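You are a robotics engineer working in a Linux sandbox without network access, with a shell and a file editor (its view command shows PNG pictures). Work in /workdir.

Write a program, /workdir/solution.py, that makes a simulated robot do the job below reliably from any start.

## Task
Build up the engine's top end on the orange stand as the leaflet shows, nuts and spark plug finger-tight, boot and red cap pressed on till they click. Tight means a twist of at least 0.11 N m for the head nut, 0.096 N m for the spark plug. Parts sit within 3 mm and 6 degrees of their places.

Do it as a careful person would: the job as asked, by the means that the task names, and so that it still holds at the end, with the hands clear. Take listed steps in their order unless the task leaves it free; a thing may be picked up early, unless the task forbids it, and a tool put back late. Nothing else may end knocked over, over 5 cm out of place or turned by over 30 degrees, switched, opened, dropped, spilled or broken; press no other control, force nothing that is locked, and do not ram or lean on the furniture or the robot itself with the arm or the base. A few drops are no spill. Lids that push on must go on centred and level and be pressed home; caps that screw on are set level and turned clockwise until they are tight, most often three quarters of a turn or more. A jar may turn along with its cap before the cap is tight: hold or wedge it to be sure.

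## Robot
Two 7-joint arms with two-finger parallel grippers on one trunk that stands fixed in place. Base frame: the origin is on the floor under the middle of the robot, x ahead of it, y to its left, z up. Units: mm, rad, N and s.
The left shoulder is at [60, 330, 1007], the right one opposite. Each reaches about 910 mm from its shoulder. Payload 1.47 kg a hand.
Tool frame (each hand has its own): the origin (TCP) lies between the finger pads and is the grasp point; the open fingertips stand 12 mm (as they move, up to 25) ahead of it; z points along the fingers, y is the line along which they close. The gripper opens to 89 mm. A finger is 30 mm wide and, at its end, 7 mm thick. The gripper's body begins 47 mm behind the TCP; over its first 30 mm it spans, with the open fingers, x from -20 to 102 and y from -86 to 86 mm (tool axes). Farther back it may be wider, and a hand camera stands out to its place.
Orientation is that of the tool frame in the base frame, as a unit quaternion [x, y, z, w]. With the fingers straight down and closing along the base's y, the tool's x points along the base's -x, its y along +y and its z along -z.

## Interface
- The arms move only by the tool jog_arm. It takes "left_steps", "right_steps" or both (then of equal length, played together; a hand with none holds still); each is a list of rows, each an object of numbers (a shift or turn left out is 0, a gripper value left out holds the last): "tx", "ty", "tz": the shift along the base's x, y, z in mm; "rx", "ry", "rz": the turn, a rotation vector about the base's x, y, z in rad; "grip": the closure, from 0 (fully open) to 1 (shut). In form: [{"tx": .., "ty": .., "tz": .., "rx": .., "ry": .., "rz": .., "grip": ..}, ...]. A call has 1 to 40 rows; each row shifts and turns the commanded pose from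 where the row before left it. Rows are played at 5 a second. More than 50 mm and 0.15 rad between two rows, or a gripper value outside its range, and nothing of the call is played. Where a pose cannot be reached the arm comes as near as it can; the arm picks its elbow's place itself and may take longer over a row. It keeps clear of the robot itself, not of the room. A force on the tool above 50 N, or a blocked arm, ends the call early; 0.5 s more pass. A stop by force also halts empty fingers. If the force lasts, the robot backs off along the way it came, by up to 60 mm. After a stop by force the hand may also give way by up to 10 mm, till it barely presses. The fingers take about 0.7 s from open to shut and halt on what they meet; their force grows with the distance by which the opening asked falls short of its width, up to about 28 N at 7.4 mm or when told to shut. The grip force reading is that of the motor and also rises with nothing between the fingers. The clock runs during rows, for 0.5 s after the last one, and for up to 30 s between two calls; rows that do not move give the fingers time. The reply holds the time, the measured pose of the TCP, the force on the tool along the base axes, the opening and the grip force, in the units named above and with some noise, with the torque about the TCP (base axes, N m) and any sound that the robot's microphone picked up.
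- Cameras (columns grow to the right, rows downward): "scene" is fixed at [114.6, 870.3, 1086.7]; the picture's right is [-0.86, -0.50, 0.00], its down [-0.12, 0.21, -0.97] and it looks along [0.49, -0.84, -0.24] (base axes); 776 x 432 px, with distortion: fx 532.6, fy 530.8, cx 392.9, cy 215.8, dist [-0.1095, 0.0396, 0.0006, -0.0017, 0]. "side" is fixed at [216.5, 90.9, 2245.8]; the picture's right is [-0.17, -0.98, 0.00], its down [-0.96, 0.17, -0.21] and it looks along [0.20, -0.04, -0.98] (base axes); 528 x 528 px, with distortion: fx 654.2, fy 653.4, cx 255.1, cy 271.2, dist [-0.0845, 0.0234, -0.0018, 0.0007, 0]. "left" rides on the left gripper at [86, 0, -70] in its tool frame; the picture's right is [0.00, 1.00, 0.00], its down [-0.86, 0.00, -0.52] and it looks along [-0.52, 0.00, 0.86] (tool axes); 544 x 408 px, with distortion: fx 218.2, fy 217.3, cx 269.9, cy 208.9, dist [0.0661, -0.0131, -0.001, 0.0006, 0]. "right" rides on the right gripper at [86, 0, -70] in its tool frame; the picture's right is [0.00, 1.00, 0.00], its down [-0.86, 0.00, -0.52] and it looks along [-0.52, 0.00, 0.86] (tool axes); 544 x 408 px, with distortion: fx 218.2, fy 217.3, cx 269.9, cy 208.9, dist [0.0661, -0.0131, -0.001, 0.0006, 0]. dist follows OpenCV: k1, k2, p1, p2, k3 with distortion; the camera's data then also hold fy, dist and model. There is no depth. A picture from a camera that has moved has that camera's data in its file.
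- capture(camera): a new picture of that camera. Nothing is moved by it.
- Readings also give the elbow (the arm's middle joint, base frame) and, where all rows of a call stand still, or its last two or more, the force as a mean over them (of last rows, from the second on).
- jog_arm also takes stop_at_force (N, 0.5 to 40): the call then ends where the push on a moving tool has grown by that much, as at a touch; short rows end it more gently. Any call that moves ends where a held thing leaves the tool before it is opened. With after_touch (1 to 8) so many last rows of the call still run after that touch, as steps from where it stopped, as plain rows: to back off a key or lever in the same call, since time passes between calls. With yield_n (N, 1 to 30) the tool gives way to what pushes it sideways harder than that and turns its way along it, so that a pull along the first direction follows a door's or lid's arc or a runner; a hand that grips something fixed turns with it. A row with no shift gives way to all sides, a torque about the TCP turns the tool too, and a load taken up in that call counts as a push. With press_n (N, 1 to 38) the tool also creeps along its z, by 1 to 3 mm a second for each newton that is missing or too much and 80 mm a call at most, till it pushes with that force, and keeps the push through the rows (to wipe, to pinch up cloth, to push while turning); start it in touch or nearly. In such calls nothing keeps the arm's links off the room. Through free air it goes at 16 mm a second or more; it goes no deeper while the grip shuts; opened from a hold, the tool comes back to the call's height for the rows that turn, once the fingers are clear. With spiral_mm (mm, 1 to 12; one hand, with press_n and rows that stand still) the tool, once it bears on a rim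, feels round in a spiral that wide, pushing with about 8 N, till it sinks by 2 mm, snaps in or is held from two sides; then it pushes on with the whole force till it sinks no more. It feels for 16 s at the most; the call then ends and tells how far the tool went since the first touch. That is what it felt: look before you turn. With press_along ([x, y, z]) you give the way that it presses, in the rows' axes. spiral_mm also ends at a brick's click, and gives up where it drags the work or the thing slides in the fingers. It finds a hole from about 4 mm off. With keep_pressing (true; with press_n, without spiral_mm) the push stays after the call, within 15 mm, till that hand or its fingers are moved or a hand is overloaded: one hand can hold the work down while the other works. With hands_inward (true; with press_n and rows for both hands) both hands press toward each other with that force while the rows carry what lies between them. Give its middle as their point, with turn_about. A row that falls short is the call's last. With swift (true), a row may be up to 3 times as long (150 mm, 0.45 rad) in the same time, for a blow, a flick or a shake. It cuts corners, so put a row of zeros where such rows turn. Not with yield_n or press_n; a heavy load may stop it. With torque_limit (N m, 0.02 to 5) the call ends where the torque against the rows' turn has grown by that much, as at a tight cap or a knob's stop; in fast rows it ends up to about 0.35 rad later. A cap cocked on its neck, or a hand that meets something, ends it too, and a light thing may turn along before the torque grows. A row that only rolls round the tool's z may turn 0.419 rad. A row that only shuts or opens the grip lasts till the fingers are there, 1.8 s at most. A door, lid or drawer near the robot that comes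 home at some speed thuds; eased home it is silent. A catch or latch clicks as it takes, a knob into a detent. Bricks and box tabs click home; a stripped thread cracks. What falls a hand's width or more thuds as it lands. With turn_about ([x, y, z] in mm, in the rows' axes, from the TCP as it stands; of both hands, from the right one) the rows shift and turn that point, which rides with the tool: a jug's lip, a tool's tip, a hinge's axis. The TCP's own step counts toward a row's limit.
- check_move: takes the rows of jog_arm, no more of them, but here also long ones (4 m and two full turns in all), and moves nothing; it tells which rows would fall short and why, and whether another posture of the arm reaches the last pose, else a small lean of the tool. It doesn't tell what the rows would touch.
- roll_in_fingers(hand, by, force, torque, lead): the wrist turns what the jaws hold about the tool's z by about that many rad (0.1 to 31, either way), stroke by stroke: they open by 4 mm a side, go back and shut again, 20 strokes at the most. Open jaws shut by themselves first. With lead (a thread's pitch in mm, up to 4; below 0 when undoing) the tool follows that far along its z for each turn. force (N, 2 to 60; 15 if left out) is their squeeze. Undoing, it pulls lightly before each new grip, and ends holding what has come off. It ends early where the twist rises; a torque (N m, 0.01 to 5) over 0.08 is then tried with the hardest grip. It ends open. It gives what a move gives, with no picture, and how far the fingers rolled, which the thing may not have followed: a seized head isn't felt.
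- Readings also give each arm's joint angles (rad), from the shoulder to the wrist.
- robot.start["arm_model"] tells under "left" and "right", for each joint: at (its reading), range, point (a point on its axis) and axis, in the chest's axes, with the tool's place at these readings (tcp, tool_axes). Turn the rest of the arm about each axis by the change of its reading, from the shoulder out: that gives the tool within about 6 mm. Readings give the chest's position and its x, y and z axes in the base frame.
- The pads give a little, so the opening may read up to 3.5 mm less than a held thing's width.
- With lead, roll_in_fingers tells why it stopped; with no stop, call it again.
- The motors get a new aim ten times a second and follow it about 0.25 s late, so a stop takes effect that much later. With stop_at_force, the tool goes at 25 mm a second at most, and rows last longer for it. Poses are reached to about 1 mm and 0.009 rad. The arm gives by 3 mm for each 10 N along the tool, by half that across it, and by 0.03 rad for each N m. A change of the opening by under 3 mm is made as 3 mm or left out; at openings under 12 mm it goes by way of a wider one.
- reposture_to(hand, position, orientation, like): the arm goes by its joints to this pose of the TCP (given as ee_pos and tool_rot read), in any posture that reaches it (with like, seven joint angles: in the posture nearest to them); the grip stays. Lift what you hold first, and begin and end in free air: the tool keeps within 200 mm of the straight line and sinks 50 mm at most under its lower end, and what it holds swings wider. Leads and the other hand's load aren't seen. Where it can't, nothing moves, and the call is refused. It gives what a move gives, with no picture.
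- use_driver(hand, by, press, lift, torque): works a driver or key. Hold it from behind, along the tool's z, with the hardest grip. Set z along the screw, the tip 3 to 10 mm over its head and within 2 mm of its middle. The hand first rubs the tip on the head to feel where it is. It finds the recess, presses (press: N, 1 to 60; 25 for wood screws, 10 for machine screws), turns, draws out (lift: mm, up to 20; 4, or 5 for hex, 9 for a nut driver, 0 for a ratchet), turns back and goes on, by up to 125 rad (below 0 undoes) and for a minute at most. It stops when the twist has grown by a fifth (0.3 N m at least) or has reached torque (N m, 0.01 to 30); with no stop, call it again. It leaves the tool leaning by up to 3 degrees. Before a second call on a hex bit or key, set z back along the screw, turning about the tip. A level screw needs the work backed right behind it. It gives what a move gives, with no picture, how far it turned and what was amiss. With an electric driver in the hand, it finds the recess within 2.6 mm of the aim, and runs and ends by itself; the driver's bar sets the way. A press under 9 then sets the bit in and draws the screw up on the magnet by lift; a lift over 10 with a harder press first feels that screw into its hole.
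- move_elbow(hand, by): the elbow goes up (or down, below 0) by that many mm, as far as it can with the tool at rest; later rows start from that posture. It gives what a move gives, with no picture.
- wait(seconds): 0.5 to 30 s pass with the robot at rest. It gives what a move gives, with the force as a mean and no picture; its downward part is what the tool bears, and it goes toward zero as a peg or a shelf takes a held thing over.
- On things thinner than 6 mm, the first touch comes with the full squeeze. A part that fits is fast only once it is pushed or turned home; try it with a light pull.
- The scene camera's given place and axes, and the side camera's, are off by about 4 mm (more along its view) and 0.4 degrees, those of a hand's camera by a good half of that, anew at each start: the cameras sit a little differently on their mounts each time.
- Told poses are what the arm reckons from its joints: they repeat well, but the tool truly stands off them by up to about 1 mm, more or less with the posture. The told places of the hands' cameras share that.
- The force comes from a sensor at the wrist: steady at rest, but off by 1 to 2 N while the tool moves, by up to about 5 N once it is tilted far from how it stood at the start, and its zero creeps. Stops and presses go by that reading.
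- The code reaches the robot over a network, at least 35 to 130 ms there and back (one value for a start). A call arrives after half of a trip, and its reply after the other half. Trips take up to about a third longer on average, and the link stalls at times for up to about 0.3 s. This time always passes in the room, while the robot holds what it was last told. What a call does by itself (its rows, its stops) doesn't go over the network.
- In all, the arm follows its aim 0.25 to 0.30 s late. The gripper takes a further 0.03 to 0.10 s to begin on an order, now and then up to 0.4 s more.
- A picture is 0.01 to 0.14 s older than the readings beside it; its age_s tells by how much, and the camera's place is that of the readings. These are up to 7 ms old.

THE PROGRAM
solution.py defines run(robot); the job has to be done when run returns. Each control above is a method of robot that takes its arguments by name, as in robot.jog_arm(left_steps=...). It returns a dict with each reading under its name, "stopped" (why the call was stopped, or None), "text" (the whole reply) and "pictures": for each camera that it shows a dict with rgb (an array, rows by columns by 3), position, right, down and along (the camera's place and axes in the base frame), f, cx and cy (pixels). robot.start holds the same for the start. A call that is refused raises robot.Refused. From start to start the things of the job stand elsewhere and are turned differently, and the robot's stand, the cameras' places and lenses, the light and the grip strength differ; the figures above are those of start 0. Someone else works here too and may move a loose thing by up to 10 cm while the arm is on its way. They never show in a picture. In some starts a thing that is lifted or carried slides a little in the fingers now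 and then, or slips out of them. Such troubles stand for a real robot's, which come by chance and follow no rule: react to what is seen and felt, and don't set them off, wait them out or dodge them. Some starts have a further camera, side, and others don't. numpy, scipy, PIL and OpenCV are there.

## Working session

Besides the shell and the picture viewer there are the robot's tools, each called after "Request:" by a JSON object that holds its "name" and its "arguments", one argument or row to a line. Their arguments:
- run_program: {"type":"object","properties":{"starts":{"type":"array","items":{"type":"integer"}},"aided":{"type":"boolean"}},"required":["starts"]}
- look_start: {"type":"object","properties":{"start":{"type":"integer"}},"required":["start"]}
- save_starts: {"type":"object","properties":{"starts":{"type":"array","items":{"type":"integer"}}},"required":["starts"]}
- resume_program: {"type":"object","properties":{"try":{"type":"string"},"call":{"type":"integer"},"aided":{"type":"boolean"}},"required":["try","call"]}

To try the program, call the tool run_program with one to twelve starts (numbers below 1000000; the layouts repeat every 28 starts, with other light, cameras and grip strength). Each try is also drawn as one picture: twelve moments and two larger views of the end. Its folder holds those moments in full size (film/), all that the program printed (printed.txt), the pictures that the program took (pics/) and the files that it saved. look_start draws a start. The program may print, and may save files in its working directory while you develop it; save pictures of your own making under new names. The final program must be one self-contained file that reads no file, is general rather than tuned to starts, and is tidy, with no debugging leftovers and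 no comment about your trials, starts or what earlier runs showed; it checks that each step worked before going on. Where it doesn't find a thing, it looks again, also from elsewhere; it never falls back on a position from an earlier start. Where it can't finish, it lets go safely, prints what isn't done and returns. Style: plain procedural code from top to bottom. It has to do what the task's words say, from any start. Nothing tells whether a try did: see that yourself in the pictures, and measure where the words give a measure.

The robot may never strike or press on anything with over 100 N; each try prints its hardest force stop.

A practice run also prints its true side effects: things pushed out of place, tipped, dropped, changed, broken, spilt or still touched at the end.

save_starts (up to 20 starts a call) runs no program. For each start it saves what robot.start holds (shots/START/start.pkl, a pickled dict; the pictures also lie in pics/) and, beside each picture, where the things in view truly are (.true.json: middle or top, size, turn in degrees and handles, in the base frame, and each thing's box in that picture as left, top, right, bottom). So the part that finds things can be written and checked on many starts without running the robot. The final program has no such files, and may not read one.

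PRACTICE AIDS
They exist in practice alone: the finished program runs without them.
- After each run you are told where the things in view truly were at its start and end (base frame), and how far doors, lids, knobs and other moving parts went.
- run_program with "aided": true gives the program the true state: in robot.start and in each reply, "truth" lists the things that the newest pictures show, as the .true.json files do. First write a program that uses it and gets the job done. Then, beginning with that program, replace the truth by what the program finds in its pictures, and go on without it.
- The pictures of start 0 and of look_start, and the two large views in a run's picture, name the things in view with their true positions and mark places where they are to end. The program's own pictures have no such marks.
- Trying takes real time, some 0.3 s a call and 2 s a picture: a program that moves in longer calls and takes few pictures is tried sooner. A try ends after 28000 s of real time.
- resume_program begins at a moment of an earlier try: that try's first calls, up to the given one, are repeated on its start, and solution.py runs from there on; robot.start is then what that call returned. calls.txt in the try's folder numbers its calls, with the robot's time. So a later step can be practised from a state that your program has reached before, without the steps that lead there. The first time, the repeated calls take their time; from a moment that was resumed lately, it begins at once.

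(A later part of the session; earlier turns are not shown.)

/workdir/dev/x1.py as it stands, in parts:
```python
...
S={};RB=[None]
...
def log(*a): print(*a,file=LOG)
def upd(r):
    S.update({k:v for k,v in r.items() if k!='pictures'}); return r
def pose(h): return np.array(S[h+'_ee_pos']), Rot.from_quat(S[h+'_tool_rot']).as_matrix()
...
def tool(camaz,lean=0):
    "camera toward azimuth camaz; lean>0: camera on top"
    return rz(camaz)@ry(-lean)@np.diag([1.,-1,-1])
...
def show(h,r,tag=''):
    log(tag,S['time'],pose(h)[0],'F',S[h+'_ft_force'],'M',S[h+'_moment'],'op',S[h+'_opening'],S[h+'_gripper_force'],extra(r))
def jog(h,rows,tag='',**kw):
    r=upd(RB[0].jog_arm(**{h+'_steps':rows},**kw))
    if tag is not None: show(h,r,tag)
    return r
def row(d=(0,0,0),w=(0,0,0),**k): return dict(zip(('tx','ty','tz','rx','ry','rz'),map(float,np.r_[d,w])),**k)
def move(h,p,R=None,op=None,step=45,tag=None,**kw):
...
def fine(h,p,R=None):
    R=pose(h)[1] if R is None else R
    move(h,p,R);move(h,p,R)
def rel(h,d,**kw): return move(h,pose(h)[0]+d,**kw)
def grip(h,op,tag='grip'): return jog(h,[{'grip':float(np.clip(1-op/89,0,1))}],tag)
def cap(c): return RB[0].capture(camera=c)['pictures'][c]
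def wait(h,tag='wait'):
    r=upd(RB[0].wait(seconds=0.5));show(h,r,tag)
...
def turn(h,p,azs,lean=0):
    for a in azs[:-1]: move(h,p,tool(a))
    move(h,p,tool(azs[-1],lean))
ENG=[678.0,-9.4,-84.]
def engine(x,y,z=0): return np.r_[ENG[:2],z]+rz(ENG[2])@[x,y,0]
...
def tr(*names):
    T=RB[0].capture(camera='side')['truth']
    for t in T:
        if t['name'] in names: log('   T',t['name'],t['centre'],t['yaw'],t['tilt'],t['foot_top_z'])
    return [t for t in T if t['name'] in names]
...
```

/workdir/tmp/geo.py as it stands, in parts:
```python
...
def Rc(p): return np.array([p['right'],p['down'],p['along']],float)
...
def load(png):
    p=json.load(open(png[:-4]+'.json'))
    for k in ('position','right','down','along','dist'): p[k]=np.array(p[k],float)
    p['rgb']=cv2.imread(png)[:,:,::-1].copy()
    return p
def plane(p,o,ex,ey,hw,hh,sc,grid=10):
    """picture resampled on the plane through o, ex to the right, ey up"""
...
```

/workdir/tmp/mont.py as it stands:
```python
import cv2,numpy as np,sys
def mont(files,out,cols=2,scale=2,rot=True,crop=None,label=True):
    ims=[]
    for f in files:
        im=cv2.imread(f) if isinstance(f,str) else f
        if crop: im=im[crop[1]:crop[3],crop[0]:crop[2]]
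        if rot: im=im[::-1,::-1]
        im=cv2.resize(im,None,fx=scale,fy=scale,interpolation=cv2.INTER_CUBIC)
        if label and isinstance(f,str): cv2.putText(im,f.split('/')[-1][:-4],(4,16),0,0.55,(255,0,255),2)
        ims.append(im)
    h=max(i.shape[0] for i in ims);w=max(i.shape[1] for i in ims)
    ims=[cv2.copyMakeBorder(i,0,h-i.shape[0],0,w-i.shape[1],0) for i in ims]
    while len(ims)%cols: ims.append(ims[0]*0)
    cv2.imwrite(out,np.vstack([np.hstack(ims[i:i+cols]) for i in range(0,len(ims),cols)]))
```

Request:
{"name": "run_program", "arguments": {
  "starts": [0,28,56],
  "aided": true
}}

```text
start 0: the program ran to its end; ended at 200 s after 116 calls; force stops 0; side effects: none; picture: runs/009_start0/film.png
truly, at the start (base frame, mm): crankcase middle [663.0, -11.0, 823.0], turned -84.0 degrees; base gasket middle [715.0, 317.0, 758.0], turned -90.0 degrees; cylinder barrel middle [712.0, 166.0, 779.0], turned -90.0 degrees; hollow dowel middle [787.0, 122.0, 757.0], turned -152.0 degrees; hollow dowel middle [490.0, 400.0, 748.0], turned 176.0 degrees; hollow dowel middle [542.0, 400.0, 748.0], turned 127.0 degrees; hollow dowel middle [515.0, 86.0, 748.0], turned 27.0 degrees; head gasket middle [759.0, -412.0, 752.0], turned -36.0 degrees; cylinder head middle [709.0, -203.0, 762.0], turned -87.0 degrees; copper washer middle [600.0, -180.0, 758.0], turned -87.0 degrees; copper washer middle [604.0, -239.0, 758.0], turned -87.0 degrees; copper washer middle [607.0, -299.0, 758.0], turned -87.0 degrees; copper washer middle [611.0, -359.0, 758.0], turned -87.0 degrees; head nut middle [489.0, -161.0, 755.0], turned 118.0 degrees; head nut middle [653.0, -388.0, 755.0], turned 55.0 degrees; head nut middle [502.0,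 -272.0, 755.0], turned 45.0 degrees
truly, at the end (base frame, mm): crankcase middle [577.0, -7.0, 823.0], turned -85.0 degrees; base gasket middle [592.0, -5.0, 817.0], turned -86.0 degrees; cylinder barrel middle [592.0, -12.0, 847.0], turned -86.0 degrees; hollow dowel middle [787.0, 122.0, 757.0], turned -153.0 degrees; hollow dowel middle [490.0, 400.0, 748.0], turned 176.0 degrees; head gasket middle [759.0, -412.0, 752.0], turned -36.0 degrees; cylinder head middle [709.0, -203.0, 762.0], turned -87.0 degrees; copper washer middle [600.0, -180.0, 758.0], turned -87.0 degrees; copper washer middle [604.0, -239.0, 758.0], turned -87.0 degrees; copper washer middle [607.0, -299.0, 758.0], turned -87.0 degrees; copper washer middle [611.0, -359.0, 758.0], turned -87.0 degrees; head nut middle [489.0, -161.0, 755.0], turned 118.0 degrees; head nut middle [653.0, -388.0, 755.0], turned 55.0 degrees; head nut middle [502.0, -272.0, 755.0], turned 45.0 degrees; head nut middle [712.0, -272.0, 755.0], turned -8.0 degrees; spark plug middle [610.0, 294.0, 757.0], turned 109.0 degrees

start 28: the program ran to its end; ended at 206 s after 68 calls; force stops 0; side effects: none; picture: runs/009_start28/film.png
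truly, at the start (base frame, mm): crankcase middle [663.0, -11.0, 823.0], turned -84.0 degrees; base gasket middle [715.0, 317.0, 758.0], turned -90.0 degrees; cylinder barrel middle [712.0, 166.0, 779.0], turned -90.0 degrees; hollow dowel middle [787.0, 122.0, 757.0], turned -152.0 degrees; hollow dowel middle [490.0, 400.0, 748.0], turned 176.0 degrees; hollow dowel middle [542.0, 400.0, 748.0], turned 127.0 degrees; hollow dowel middle [515.0, 86.0, 748.0], turned 27.0 degrees; head gasket middle [759.0, -412.0, 752.0], turned -36.0 degrees; cylinder head middle [709.0, -203.0, 762.0], turned -87.0 degrees; copper washer middle [600.0, -180.0, 758.0], turned -87.0 degrees; copper washer middle [604.0, -239.0, 758.0], turned -87.0 degrees; copper washer middle [607.0, -299.0, 758.0], turned -87.0 degrees; copper washer middle [611.0, -359.0, 758.0], turned -87.0 degrees; head nut middle [489.0, -161.0, 755.0], turned 118.0 degrees; head nut middle [653.0, -388.0, 755.0], turned 55.0 degrees; head nut middle [502.0, -272.0, 755.0], turned 45.0 degrees
truly, at the end (base frame, mm): crankcase middle [577.0, -8.0, 823.0], turned -84.0 degrees; base gasket middle [715.0, 317.0, 758.0], turned -90.0 degrees; cylinder barrel middle [712.0, 166.0, 779.0], turned -90.0 degrees; hollow dowel middle [787.0, 122.0, 757.0], turned -152.0 degrees; hollow dowel middle [490.0, 400.0, 748.0], turned 176.0 degrees; hollow dowel middle [542.0, 400.0, 748.0], turned 127.0 degrees; hollow dowel middle [515.0, 86.0, 748.0], turned 27.0 degrees; head gasket middle [759.0, -412.0, 752.0], turned -36.0 degrees; cylinder head middle [709.0, -203.0, 762.0], turned -87.0 degrees; copper washer middle [600.0, -180.0, 758.0], turned -87.0 degrees; copper washer middle [604.0, -239.0, 758.0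], turned -87.0 degrees; copper washer middle [607.0, -299.0, 758.0], turned -87.0 degrees; copper washer middle [611.0, -359.0, 758.0], turned -87.0 degrees; head nut middle [489.0, -161.0, 755.0], turned 118.0 degrees; head nut middle [653.0, -388.0, 755.0], turned 55.0 degrees; head nut middle [557.0, 22.0, 909.0], turned -137.0 degrees

start 56: the program ran to its end; ended at 31 s after 24 calls; force stops 0; side effects: none; picture: runs/009_start56/film.png
truly, at the start (base frame, mm): crankcase middle [663.0, -11.0, 823.0], turned -84.0 degrees; base gasket middle [715.0, 317.0, 758.0], turned -90.0 degrees; cylinder barrel middle [712.0, 166.0, 779.0], turned -90.0 degrees; hollow dowel middle [787.0, 122.0, 757.0], turned -152.0 degrees; hollow dowel middle [490.0, 400.0, 748.0], turned 176.0 degrees; hollow dowel middle [542.0, 400.0, 748.0], turned 127.0 degrees; hollow dowel middle [515.0, 86.0, 748.0], turned 27.0 degrees; head gasket middle [759.0, -412.0, 752.0], turned -36.0 degrees; cylinder head middle [709.0, -203.0, 762.0], turned -87.0 degrees; copper washer middle [600.0, -180.0, 758.0], turned -87.0 degrees; copper washer middle [604.0, -239.0, 758.0], turned -87.0 degrees; copper washer middle [607.0, -299.0, 758.0], turned -87.0 degrees; copper washer middle [611.0, -359.0, 758.0], turned -87.0 degrees; head nut middle [489.0, -161.0, 755.0], turned 118.0 degrees; head nut middle [653.0, -388.0, 755.0], turned 55.0 degrees; head nut middle [502.0, -272.0, 755.0], turned 45.0 degrees
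truly, at the end (base frame, mm): crankcase middle [663.0, -11.0, 823.0], turned -84.0 degrees; base gasket middle [715.0, 317.0, 758.0], turned -90.0 degrees; cylinder barrel middle [712.0, 166.0, 779.0], turned -90.0 degrees; hollow dowel middle [787.0, 122.0, 757.0], turned -152.0 degrees; hollow dowel middle [490.0, 400.0, 748.0], turned 176.0 degrees; hollow dowel middle [542.0, 400.0, 748.0], turned 127.0 degrees; hollow dowel middle [515.0, 86.0, 748.0], turned 27.0 degrees; head gasket middle [759.0, -412.0, 752.0], turned -36.0 degrees; cylinder head middle [709.0, -203.0, 762.0], turned -87.0 degrees; copper washer middle [600.0, -180.0, 758.0], turned -87.0 degrees; copper washer middle [604.0, -239.0, 758.0], turned -87.0 degrees; copper washer middle [607.0, -299.0, 758.0], turned -87.0 degrees; copper washer middle [611.0, -359.0, 758.0], turned -87.0 degrees; head nut middle [489.0, -161.0, 755.0], turned 118.0 degrees; head nut middle [653.0, -388.0, 755.0], turned 55.0 degrees; head nut middle [502.0, -272.0, 755.0], turned 45.0 degrees
```

```bash
cd /workdir/runs; for s in 0 28 56; do echo == $s; cut -c1-330 009_start$s/log.txt ; done
```

```text
== 0
engine [np.float64(593.1), np.float64(-5.8), -84.0]
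   T crankcase [579.0, -8.0, 823.0] -84.0 0 [740.0, 907.0]
cap 32.7 [624.5 192.4 776.7] F [0.0, -0.1, 0.2] M [0.01, 0.01, 0.0] op 45.6 0.1 
grip 34.4 [624.1 192.9 777. ] F [0.0, 0.0, 0.1] M [0.0, 0.0, -0.01] op 31.3 27.7 
wait 42.5 [520.2 -13.3 850.1] F [0.0, 0.1, 0.0] M [-0.01, -0.01, -0.01] op 31.3 27.5 
touch 45.8 [520.6 -14.  832. ] F [0.1, 0.0, 0.4] M [0.0, 0.01, -0.01] op 30.9 28.0 stopped in row 13 (left hand): the force on the tool changed by as much as was asked
press 50.6 [521.  -14.1 826.7] F [0.1, -0.3, 0.5] M [0.04, 0.04, 0.0] op 30.9 28.0 the left tool went since the first touch: [-0.1, -0.1, -4.2] | heard: snap | stopped in row 8 (left hand): it sank and bears again, or is held from two sides
grip 52.0 [516.9 -14.4 825.8] F [-7.3, 1.4, 2.2] M [0.03, -0.09, 0.08] op 43.7 0.1 
grip 64.4 [542.2 399.4 774.2] F [0.1, -0.2, 0.4] M [0.03, 0.0, -0.01] op 12.0 27.9 
touch 74.2 [564.9 -41.2 937.9] F [0.9, -0.8, -0.5] M [0.01, -0.02, 0.0] op 12.0 28.0 stopped in row 5 (left hand): the force on the tool changed by as much as was asked
spiral 97.5 [563.2 -40.1 860.5] F [7.5, -8.3, -0.3] M [-0.15, -0.17, -0.01] op 12.0 27.4 the left tool went since the first touch: [-1.7, 1.1, 0.2]
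down 98.7 [562.6 -39.4 860.1] F [-1.7, 0.6, 0.2] M [0.01, 0.08, -0.01] op 12.0 27.8 stopped in row 3 (left hand): the force on the tool changed by as much as was asked
grip 100.1 [562.6 -41.1 861.4] F [-1.1, -2.4, 0.4] M [0.01, -0.01, -0.02] op 17.6 0.0 
grip 109.8 [514.7  86.2 774.1] F [-0.1, 0.0, -0.5] M [-0.02, -0.04, 0.0] op 12.0 27.7 
touch 116.9 [621.6  29.  939.4] F [-0.6, 0.0, -0.1] M [0.03, -0.02, -0.01] op 12.0 27.6 stopped in row 4 (left hand): the force on the tool changed by as much as was asked
spiral 125.6 [620.2  30.1 860.2] F [-0.2, 0.0, 0.0] M [0.0, -0.03, -0.01] op 12.0 27.8 the left tool went since the first touch: [-1.3, 0.7, -79.4]
down 127.1 [620.1  30.1 880.3] F [0.0, -0.2, -0.3] M [0.01, -0.02, -0.01] op 12.0 27.9 
grip 128.2 [620.1  30.1 880.1] F [0.0, -0.1, -0.3] M [0.01, 0.0, -0.01] op 17.6 0.1 
   T crankcase [577.0, -7.0, 823.0] -85.0 0 [740.0, 907.0]
   T hollow dowel [787.0, 122.0, 757.0] -153.0 0 [749.0, 765.0]
   T hollow dowel [490.0, 400.0, 748.0] 176.0 0 [740.0, 756.0]
   T hollow dowel [563.0, -40.0, 816.0] 177.0 0 [808.0, 824.0]
   T hollow dowel [621.0, 29.0, 816.0] 3.0 0 [808.0, 824.0]
gasket 137.5 [715.3 317.7 765.1] F [-0.1, -0.3, -0.1] M [0.05, -0.02, -0.01] op 88.8 0.1 
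grip 139.1 [715.  317.5 765.9] F [-0.1, -0.2, -0.2] M [0.02, -0.02, 0.0] op 86.1 27.7 
   T base gasket [593.0, -6.0, 916.0] -84.0 0 [915.0, 917.0]
gasket down 152.9 [593.1  -5.4 858.3] F [-0.2, 0.6, -0.9] M [-0.01, -0.05, -0.03] op 86.1 27.8 stopped in row 15 (left hand): the force on the tool changed by as much as was asked
spiral 160.2 [592.1  -4.3 829.1] F [0.7, -0.2, 0.3] M [0.04, -0.05, 0.01] op 86.1 27.8 the left tool went since the first touch: [-0.5, 0.6, -4.9] | stopped in row 4 (left hand): it sank and bears again, or is held from two sides
   T base gasket [592.0, -5.0, 821.0] -86.0 1 [819.0, 822.0]
grip 162.2 [592.2  -4.5 830.2] F [-0.1, -0.4, -0.1] M [0.06, -0.03, 0.0] op 88.8 0.1 
   T base gasket [592.0, -5.0, 817.0] -86.0 0 [816.0, 817.0]
grip 165.0 [591.9  -4.1 960.1] F [0.1, -0.3, -0.1] M [0.05, 0.01, 0.0] op 45.1 0.0 
wall 171.1 [679.9 171.9 817.6] F [0.1, -0.1, 0.1] M [0.01, 0.01, 0.0] op 45.1 0.1 
grip 172.4 [679.4 172.  817.9] F [-3.8, -0.3, 1.1] M [0.04, -0.06, -0.01] op 26.9 28.2 
   T crankcase [577.0, -7.0, 823.0] -85.0 0 [740.0, 907.0]
   T cylinder barrel [595.0, -12.0, 947.0] -84.0 0 [917.0, 978.0]
wait 181.1 [561.7  -9.4 986. ] F [-0.4, -0.1, -6.0] M [-0.01, 0.13, -0.01] op 26.9 28.0 
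barrel down 182.7 [561.4  -9.1 975.4] F [0.1, 0.2, -5.3] M [-0.04, 0.11, 0.0] op 26.9 28.3 stopped in row 5 (left hand): the force on the tool changed by as much as was asked
spiral 194.3 [559.7  -8.6 895.2] F [0.6, 0.4, -6.5] M [-0.01, 0.1, 0.04] op 26.9 27.9 the left tool went since the first touch: [-1.7, 0.7, -80.4]
barrel down 195.8 [560.   -8.3 887.5] F [0.0, 0.4, -4.8] M [-0.04, -0.01, 0.03] op 26.9 28.1 stopped in row 3 (left hand): the force on the tool changed by as much as was asked
   T cylinder barrel [593.0, -12.0, 848.0] -86.0 1 [817.0, 879.0]
grip 198.2 [560.   -8.4 886.6] F [-0.1, 0.1, 0.1] M [-0.01, -0.03, -0.01] op 45.1 0.1 
   T base gasket [592.0, -5.0, 817.0] -86.0 0 [816.0, 817.0]
   T cylinder barrel [592.0, -12.0, 847.0] -86.0 0 [817.0, 877.0]
== 28
engine [np.float64(592.8), np.float64(-6.3), -84.0]
   T crankcase [578.0, -8.0, 823.0] -84.0 0 [740.0, 907.0]
nut 32.4 [ 491.9 -261.4  775.1] F [0.2, 0.2, -0.1] M [-0.04, 0.02, -0.01] op 35.6 0.1 
grip 33.5 [ 492.1 -261.7  775.8] F [0.0, 0.0, 0.7] M [-0.07, 0.0, -0.02] op 14.8 28.0 
[1.218, -0.019, -0.82, 2.189, 0.977, 0.887, 1.346]
dome dir [-0.    0.71  0.71]
L1 48.3 [ 481.   103.5 1083.5] F [-0.5, 0.1, 0.2] M [0.0, -0.1, 0.06] op 34.6 0.2 
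[1.134, -0.291, -0.848, 2.108, 0.613, 1.065, 1.592]
L2 52.7 [480.4  18.  998. ] F [-0.4, 0.0, 0.3] M [0.02, -0.08, 0.05] op 34.6 0.1 
grip 54.0 [480.   18.9 998.2] F [-2.3, 0.3, 0.2] M [-0.05, -0.05, 0.03] op 14.8 28.1 
grip 55.2 [480.3 -24.4 983. ] F [-0.4, -0.3, 0.0] M [0.03, -0.05, -0.04] op 34.9 0.0 
over 61.7 [ 557.5   21.8 1000.6] F [-0.3, 0.4, -0.4] M [-0.06, -0.04, 0.0] op 14.8 28.3 
wait 64.6 [557.1  22.7 951.1] F [-0.5, 0.1, -0.2] M [-0.02, -0.07, 0.01] op 14.8 27.9 
touch 66.5 [557.1  22.3 941.6] F [0.0, 0.0, 0.3] M [-0.05, -0.04, -0.02] op 14.8 28.3 stopped in row 7 (left hand): the force on the tool changed by as much as was asked
spiral 71.5 [556.9  22.4 941.5] F [0.3, 0.2, 0.2] M [-0.09, -0.01, 0.0] op 14.8 27.4 the left tool went since the first touch: [-0.3, 0.1, -0.1] | stopped in row 4 (left hand): it sank and bears again, or is held from two sides
roll 110.7 [556.7  22.  938.3] F [-0.1, 0.1, 0.4] M [-0.01, -0.02, 0.0] op 23.0 0.0 fingers rolled: 12.008 | strokes: 5
[0.365, 0.403, 0.232, 1.607, -0.103, 1.126, -1.852]
   T head nut [489.0, -161.0, 755.0] 118.0 90 [749.0, 762.0]
   T head nut [653.0, -388.0, 755.0] 55.0 90 [749.0, 762.0]
   T head nut [557.0, 22.0, 914.0] 129.0 0 [900.0, 927.0]
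roll 157.2 [557.   22.4 935.8] F [-0.3, -0.3, 0.0] M [0.04, -0.05, 0.0] op 24.1 0.1 fingers rolled: 12.008 | strokes: 5
[0.283, 0.412, 0.328, 1.616, -0.147, 1.117, -1.264]
   T head nut [489.0, -161.0, 755.0] 118.0 90 [749.0, 762.0]
   T head nut [653.0, -388.0, 755.0] 55.0 90 [749.0, 762.0]
   T head nut [557.0, 22.0, 911.0] 165.0 0 [898.0, 925.0]
roll 205.1 [556.5  22.6 933.6] F [0.0, -0.4, 0.3] M [0.06, 0.01, 0.0] op 23.0 0.0 fingers rolled: 12.008 | strokes: 6
[0.304, 0.407, 0.304, 1.628, -0.141, 1.103, -0.709]
   T head nut [489.0, -161.0, 755.0] 118.0 90 [749.0, 762.0]
   T head nut [653.0, -388.0, 755.0] 55.0 90 [749.0, 762.0]
   T head nut [557.0, 22.0, 909.0] -137.0 0 [895.0, 923.0]
== 56
L 9.6 [449.7 170.8 960.6] F [-0.2, 1.5, -0.2] M [-0.04, -0.07, 0.02] op 88.8 0.0 
grip 10.4 [ 450.2  -60.3 1000.4] F [0.1, -0.2, 0.0] M [0.03, 0.01, 0.0] op 88.8 0.0 
(array([ 450.2,  -60.3, 1000.4]), array([[ 0.,  1.,  0.],
       [ 1.,  0., -0.],
       [-0.,  0., -1.]]))
grip 11.8 [ 450.2  -60.3 1000.4] F [0.0, -0.1, 0.1] M [0.02, 0.01, -0.01] op 44.5 0.1 
(array([ 450.2,  -60.3, 1000.4]), array([[ 0.,  1.,  0.],
       [ 1.,  0., -0.],
       [-0.,  0., -1.]]))
grip 13.2 [ 450.2  -60.3 1000.4] F [0.0, -0.1, 0.0] M [0.02, 0.01, 0.0] op 14.4 0.0 
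(array([ 450.2,  -60.3, 1000.4]), array([[ 0.,  1.,  0.],
       [ 1.,  0., -0.],
       [-0.,  0., -1.]]))
grip 14.9 [ 450.2  -60.3 1000.4] F [0.0, -0.1, 0.2] M [0.01, 0.0, 0.0] op 0.0 22.8 
(array([ 450.2,  -60.3, 1000.4]), array([[ 0.,  1.,  0.],
       [ 1.,  0., -0.],
       [-0.,  0., -1.]]))
grip 19.3 [ 450.3  -60.3 1000.6] F [0.0, -0.1, 0.2] M [0.02, 0.0, 0.0] op 45.1 0.1 
(array([ 450.3,  -60.3, 1000.6]), array([[-1.,  0.,  0.],
       [ 0.,  1.,  0.],
       [-0.,  0., -1.]]))
grip 26.9 [ 450.3  -60.4 1000.1] F [0.0, 0.0, 0.0] M [0.0, -0.01, 0.0] op 88.3 0.1 
grip 28.3 [ 450.3  -60.4 1000.1] F [0.1, -0.2, -0.1] M [0.03, 0.01, 0.0] op 45.1 0.0 
grip 29.7 [ 450.3  -60.4 1000.1] F [0.0, -0.1, -0.1] M [0.02, 0.01, 0.01] op 15.2 0.1 
grip 30.9 [ 450.3  -60.4 1000.1] F [0.1, -0.3, 0.0] M [0.04, 0.01, 0.0] op 0.0 21.1 
```

```bash
cd /workdir; python - <<'E'
import sys;sys.path.insert(0,'tmp')
from mont import mont
from geo import *
import glob
f=sorted(glob.glob('runs/009_start56/pics/*left.png'))[1:]
print(f)
ims=[]
for i,o in ((5,(450.3,-60.4,1050)),(6,(450.3,-60.4,1050)),(7,(450.3,-60.4,1050)),(1,(450.2,-60.3,1050)),(2,(450.2,-60.3,1050)),(4,(450.2,-60.3,1050))):
    p=load(f[i]);ims.append(plane(p,np.array(o)+[0,15 if i in (1,2) else 0,0],(-1,0,0),(0,0,1),110,90,2.2,10))
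mont(ims,'tmp/a.png',3,1,False)
g=sorted(glob.glob('runs/009_start28/pics/*left.png'))+sorted(glob.glob('runs/009_start28/pics/*right.png'))
print([x[-13:] for x in g])
mont([g[2],g[3],g[4],g[5],g[6],g[8],g[-5],g[-3],g[-2]],'tmp/b.png',3,1.5,True,(130,140,410,380))
E
```

```text
['runs/009_start56/pics/006_left.png', 'runs/009_start56/pics/009_left.png', 'runs/009_start56/pics/011_left.png', 'runs/009_start56/pics/013_left.png', 'runs/009_start56/pics/017_left.png', 'runs/009_start56/pics/022_left.png', 'runs/009_start56/pics/024_left.png', 'runs/009_start56/pics/026_left.png', 'runs/009_start56/pics/029_left.png']
['/000_left.png', '/037_left.png', '/041_left.png', '/044_left.png', '/049_left.png', '/051_left.png', '/058_left.png', '/062_left.png', '/065_left.png', '/068_left.png', '/072_left.png', '/076_left.png', '/080_left.png', '000_right.png', '025_right.png', '033_right.png', '042_right.png', '045_right.png', '052_right.png']
```

View /workdir/tmp/a.png

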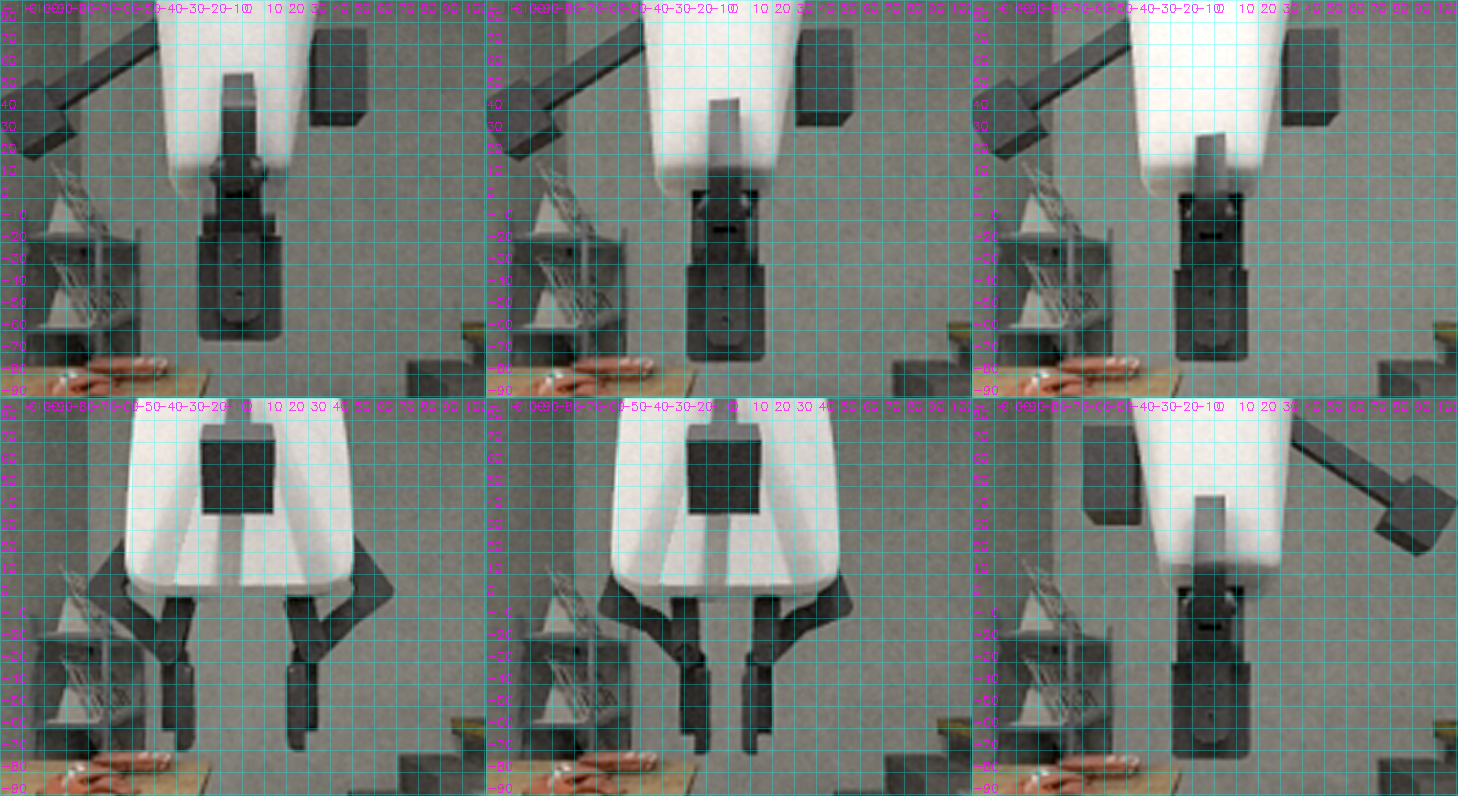

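View /workdir/tmp/b.png

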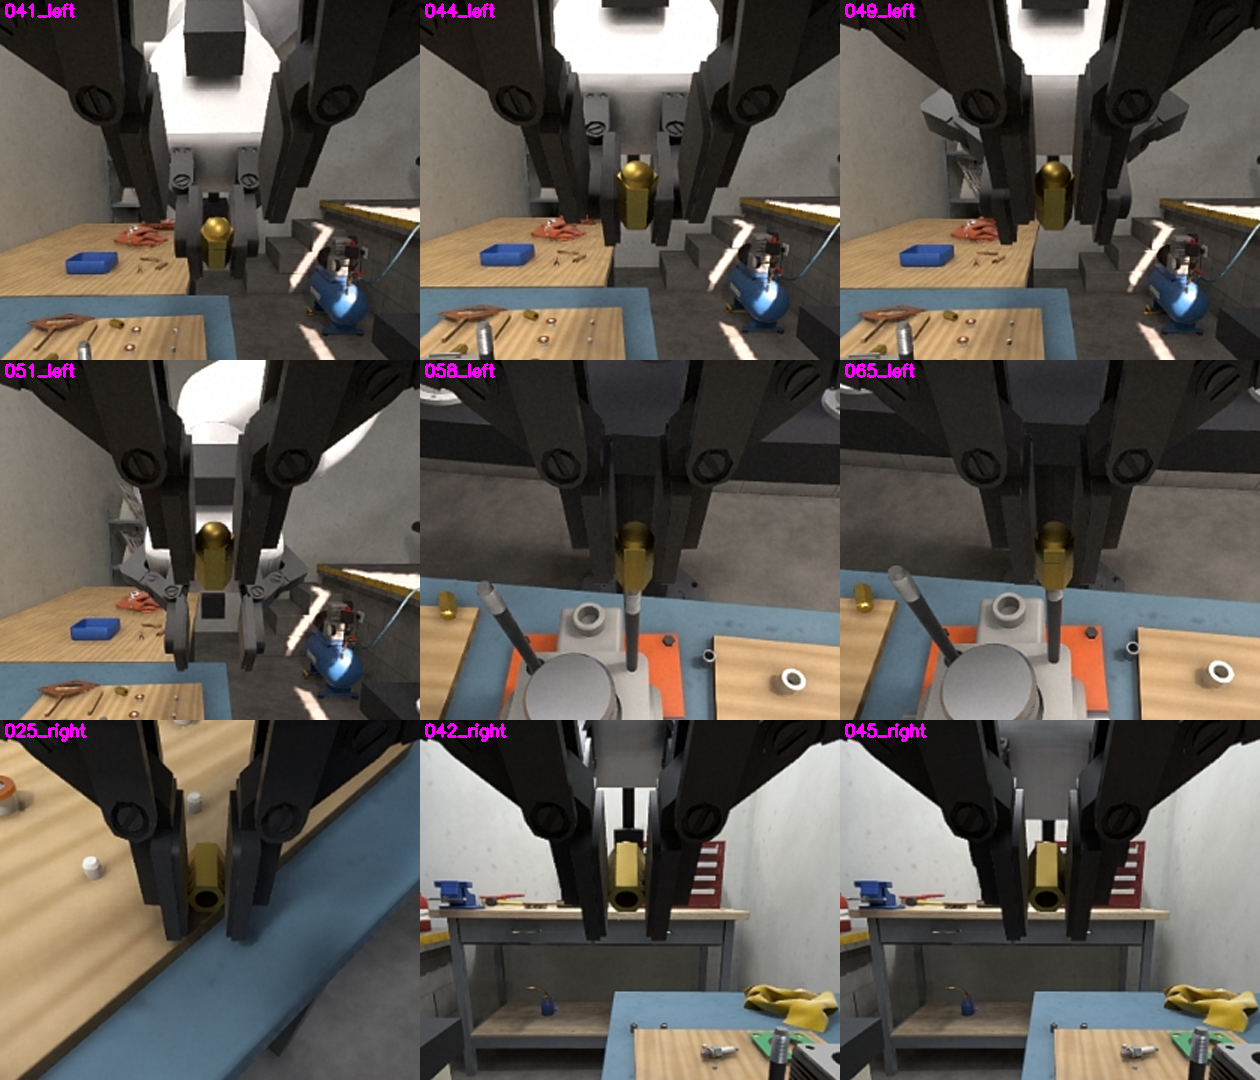

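```bash
cd /workdir; tail -5 runs/009_start0/calls.txt | cut -c1-200; sed -n 1,200p tmp/ba.py | head -40; python - <<'E'
import sys;sys.path.insert(0,'tmp')
from mont import mont
from geo import *
import glob,pickle
from scipy.spatial.transform import Rotation as Rot
c=pickle.load(open('tmp/cal.pkl','rb'))[(0,'left')];print(c)
def corr(p,c):
    p=dict(p);R=Rc(p);p['position']=p['position']+c[:3]@R
    R2=Rot.from_rotvec(c[3:6]).as_matrix()@R;p['right'],p['down'],p['along']=R2;return p
ims=[]
for f in sorted(glob.glob('runs/006_start0/pics/*left.png'))[1:7]:
    p=corr(load(f),c);ims.append(plane(p,(615,126,758),(1,0,0),(0,1,0),40,40,5,10))
mont(ims,'tmp/a.png',3,1,False)
E
```

```text
112 198.2 s jog_arm
113 199.4 s jog_arm
114 199.6 s capture
115 199.7 s capture
116 199.8 s capture
from geo import *
import glob,sys
from scipy.spatial.transform import Rotation as Rot
from scipy.optimize import least_squares
def corr(p,c):
    q=dict(p);R=Rc(p)
    R2=Rot.from_rotvec(c[3:6]).as_matrix().T@R
    q['position']=p['position']+R.T@c[:3]
    q['right'],q['down'],q['along']=R2
    return q
def fingermask(im):
    m=np.full(im.shape[:2],255,np.uint8)
    cv2.fillPoly(m,[np.array([[0,408],[0,385],[60,340],[150,245],[195,245],[200,300],[150,408]]),np.array([[544,408],[544,385],[484,340],[394,245],[349,245],[344,300],[394,408]])],0)
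    m[385:]=0
    return m
def calib(files):
    P=[load(f) for f in files]
    sift=cv2.SIFT_create(3000,contrastThreshold=0.015)
    F=[]
    for p in P:
        g=cv2.cvtColor(p['rgb'],cv2.COLOR_RGB2GRAY)
        k,d=sift.detectAndCompute(g,fingermask(g))
        F.append((np.array([a.pt for a in k])-0.25,d))
    bf=cv2.BFMatcher();M=[]
    for i in range(len(P)):
        for j in range(i):
            b=P[i]['position']-P[j]['position']
            if np.linalg.norm(b)<15: continue
            m=[a for a,c in bf.knnMatch(F[i][1],F[j][1],k=2) if a.distance<0.7*c.distance]
            if not m: continue
            ui=F[i][0][[a.queryIdx for a in m]];uj=F[j][0][[a.trainIdx for a in m]]
            di=rays(P[i],ui);dj=rays(P[j],uj)
            n=np.cross(b,dj);n/=np.linalg.norm(n,axis=1)[:,None]
            ok=abs((n*di).sum(1))<0.04
            if ok.sum()>5: M.append((i,j,di[ok]@Rc(P[i]).T,dj[ok]@Rc(P[j]).T))
    def res(c):
        Q=[corr(p,c) for p in P];out=[]
        for i,j,a,b_ in M:
            b=Q[i]['position']-Q[j]['position'];di=a@Rc(Q[i]);dj=b_@Rc(Q[j])
            out.append(218*(np.cross(b,dj)*di).sum(1)/np.sqrt((np.cross(b,dj)**2).sum(1)+(np.cross(b,di)**2).sum(1)))
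[ 0.068115   -1.79203815  1.78622676 -0.00330985  0.00313602  0.00269518]
```

View /workdir/tmp/a.png

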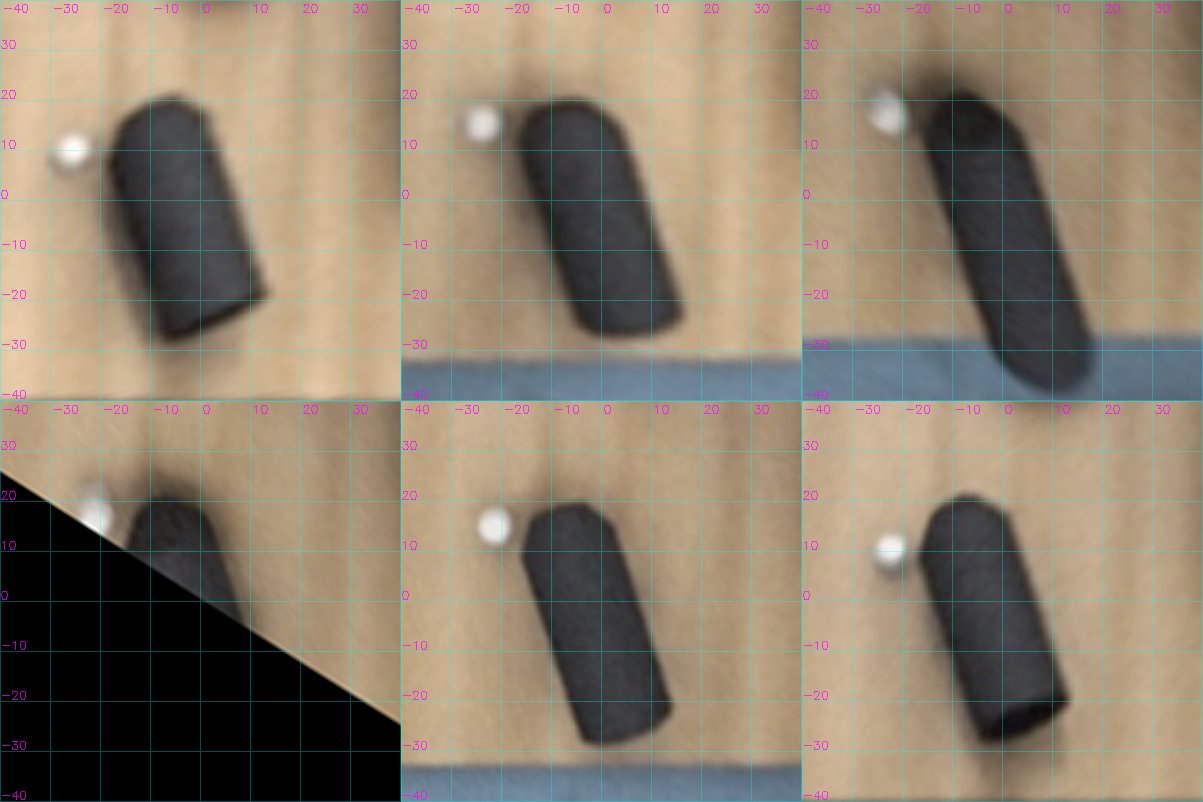

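```bash
cd /workdir; cat dev/x1.py > solution.py; cat >> solution.py <<'E'
def down(h,z,f=2.5,step=3,tag='down'): return move(h,np.r_[pose(h)[0][:2],z],step=step,stop_at_force=f,tag=tag)
def run(robot):
    RB[0]=robot;upd(robot.wait(seconds=0.5))
    L,Rr='left','right';ENG[:]=[592,-5.7,-85.6]
    for (x,y,z),st,az,lean in (((490,400,740),(32,-32),270,0),((787,122,749),(-32,32),-16,20)):
        R=tool(az,lean);off=R[:,2]*(16 if lean==0 else 18)
        p=np.array([x,y,z+16.])-off
        move(L,np.r_[p[:2]-[30,0],960],R);grip(L,26,None);fine(L,p+[0,0,30],R);move(L,p,R,step=10,stop_at_force=5);grip(L,0)
        rel(L,[-40,0,200]);R=tool(-30,lean);off=R[:,2]*(16 if lean==0 else 18)
        move(L,engine(*st,950)-off,R);fine(L,engine(*st,928)-off,R)
        down(L,900+16,3)
        if pose(L)[0][2]>925: jog(L,[row()]*2,'spiral',press_n=4,spiral_mm=4)
        grip(L,18);rel(L,[0,0,70])
    cap(L);move(L,[450,250,1000],tool(-30))
    R=tool(3);turn(Rr,[600,-200,950],[90,3]);fine(Rr,[709,-203,810],R);move(Rr,[709,-203,780],R,step=5,stop_at_force=4,tag='head');grip(Rr,0);cap(Rr)
    rel(Rr,[-10,0,50]);wait(Rr);rel(Rr,[-50,0,130]);R=tool(4.4);move(Rr,engine(0,0,960),R);fine(Rr,engine(0,0,945),R);cap(Rr);tr('cylinder head')
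    down(Rr,905,4)
    if pose(Rr)[0][2]>913: jog(Rr,[row()]*2,'spiral',press_n=8,spiral_mm=4)
    cap(Rr);grip(Rr,89);rel(Rr,[0,0,70]);tr('cylinder head');cap(Rr)
    for (x,y),st,dz in (((600,-180),(32,32),0),((604,-239),(32,-32),-1),((607,-299),(-32,32),0.7)):
        R=tool(4);move(Rr,[x,y,960],R);grip(Rr,28,None);fine(Rr,[x,y,800],R);fine(Rr,[x,y,756+25+dz],R);cap(Rr);grip(Rr,0);cap(Rr);rel(Rr,[0,0,20],tag='up');rel(Rr,[0,0,160])
        move(Rr,engine(*st,960),R);fine(Rr,engine(*st,938),R);cap(Rr);down(Rr,920,2,2);wait(Rr);cap(Rr);grip(Rr,23);cap(Rr);rel(Rr,[0,0,40]);cap(Rr)
    tr('copper washer')
    for (x,y,a),st,psi in (((502,-272,-45),(32,32),60),((489,-161,28),(32,-32),40)):
        d=np.array([np.cos(np.radians(a)),np.sin(np.radians(a)),0]);R=tool(a);p=np.array([x,y,0.])+d*15
        move(Rr,p+[0,0,960],R);grip(Rr,26,None);fine(Rr,p+[0,0,800],R);move(Rr,p+[0,0,775.5],R,step=5,stop_at_force=4,tag='nut');grip(Rr,0);cap(Rr);rel(Rr,[0,0,200])
        c=np.array([-28.5,0,20.]);R=tool(psi,90)
        move(Rr,engine(*st,960)-R@c,R,tag='over');log(S['right_joint angles']);fine(Rr,engine(*st,913)-R@c,R);cap(Rr);cap('scene');wait(Rr)
        down(Rr,920,2,2);jog(Rr,[row()]*2,'spiral',press_n=4,spiral_mm=4,press_along=[0,0,-1]);cap(Rr);grip(Rr,26);rel(Rr,[0,0,50]);cap(Rr);tr('head nut')
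        move(Rr,[450,-250,1000],tool(0))
    R=tool(-30);grip(L,26,None);move(L,engine(32,32,980),R);cap(L);fine(L,engine(32,32,960),R);down(L,941,3,5)
    for i in range(3):
        r=upd(robot.roll_in_fingers(hand=L,by=31,force=15,torque=0.14,lead=1.25));show(L,r,'roll');tr('head nut')
        if r['stopped']: break
    rel(L,[0,0,60]);cap(L)
    d=np.array([np.cos(np.radians(19)),np.sin(np.radians(19)),0]);R=tool(19);p=np.array([610,294,0.])+d*17
    move(L,p+[0,0,960],R);grip(L,28,None);fine(L,p+[0,0,800],R);cap(L);move(L,p+[0,0,776],R,step=5,stop_at_force=4,tag='plug');grip(L,0);cap(L);rel(L,[0,0,220])
    c=np.array([-45.5,0,19.]);R=tool(-85.6,90)
    move(L,engine(0,0,960)-R@c,R,tag='over');log(S['left_joint angles']);fine(L,engine(0,0,912)-R@c,R);cap(L);cap('scene');wait(L)
    down(L,930,2,2);jog(L,[row()]*2,'spiral',press_n=4,spiral_mm=4,press_along=[0,0,-1]);cap(L);tr('spark plug');grip(L,28);rel(L,[0,0,60]);cap(L);cap('scene');tr('spark plug')
E
```

```text
(no output)
```

Request:
{"name": "resume_program", "arguments": {
  "try": "009_start0",
  "call": 116,
  "aided": true
}}

```text
start 0: the program ran to its end; ended at 626 s after 200 calls; force stops 0; side effects: none; picture: runs/010_start0/film.png
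truly, at the start (base frame, mm): crankcase middle [663.0, -11.0, 823.0], turned -84.0 degrees; base gasket middle [715.0, 317.0, 758.0], turned -90.0 degrees; cylinder barrel middle [712.0, 166.0, 779.0], turned -90.0 degrees; hollow dowel middle [787.0, 122.0, 757.0], turned -152.0 degrees; hollow dowel middle [490.0, 400.0, 748.0], turned 176.0 degrees; hollow dowel middle [542.0, 400.0, 748.0], turned 127.0 degrees; hollow dowel middle [515.0, 86.0, 748.0], turned 27.0 degrees; head gasket middle [759.0, -412.0, 752.0], turned -36.0 degrees; cylinder head middle [709.0, -203.0, 762.0], turned -87.0 degrees; copper washer middle [600.0, -180.0, 758.0], turned -87.0 degrees; copper washer middle [604.0, -239.0, 758.0], turned -87.0 degrees; copper washer middle [607.0, -299.0, 758.0], turned -87.0 degrees; copper washer middle [611.0, -359.0, 758.0], turned -87.0 degrees; head nut middle [489.0, -161.0, 755.0], turned 118.0 degrees; head nut middle [653.0, -388.0, 755.0], turned 55.0 degrees; head nut middle [502.0, -272.0, 755.0], turned 45.0 degrees
truly, at the end (base frame, mm): crankcase middle [577.0, -7.0, 823.0], turned -85.0 degrees; base gasket middle [592.0, -5.0, 817.0], turned -86.0 degrees; cylinder barrel middle [592.0, -12.0, 847.0], turned -86.0 degrees; head gasket middle [759.0, -412.0, 752.0], turned -36.0 degrees; cylinder head middle [592.0, -6.0, 890.0], turned -86.0 degrees; copper washer middle [563.0, -41.0, 892.0], turned -87.0 degrees; copper washer middle [624.0, 21.0, 899.0], turned 140.0 degrees; copper washer middle [611.0, -359.0, 758.0], turned -87.0 degrees; head nut middle [563.0, -40.0, 916.0], turned 130.0 degrees; head nut middle [653.0, -388.0, 755.0], turned 55.0 degrees; head nut middle [627.0, -35.0, 907.0], turned 50.0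 degrees; head nut middle [713.0, -272.0, 755.0], turned -8.0 degrees; spark plug middle [593.0, -6.0, 927.0], turned -2.0 degrees; plug boot middle [615.0, 126.0, 759.0], turned 18.0 degrees; inlet cap middle [519.0, -12.0, 812.0], turned 64.0 degrees; parts board middle [641.0, -277.0, 750.0], turned -87.0 degrees
```

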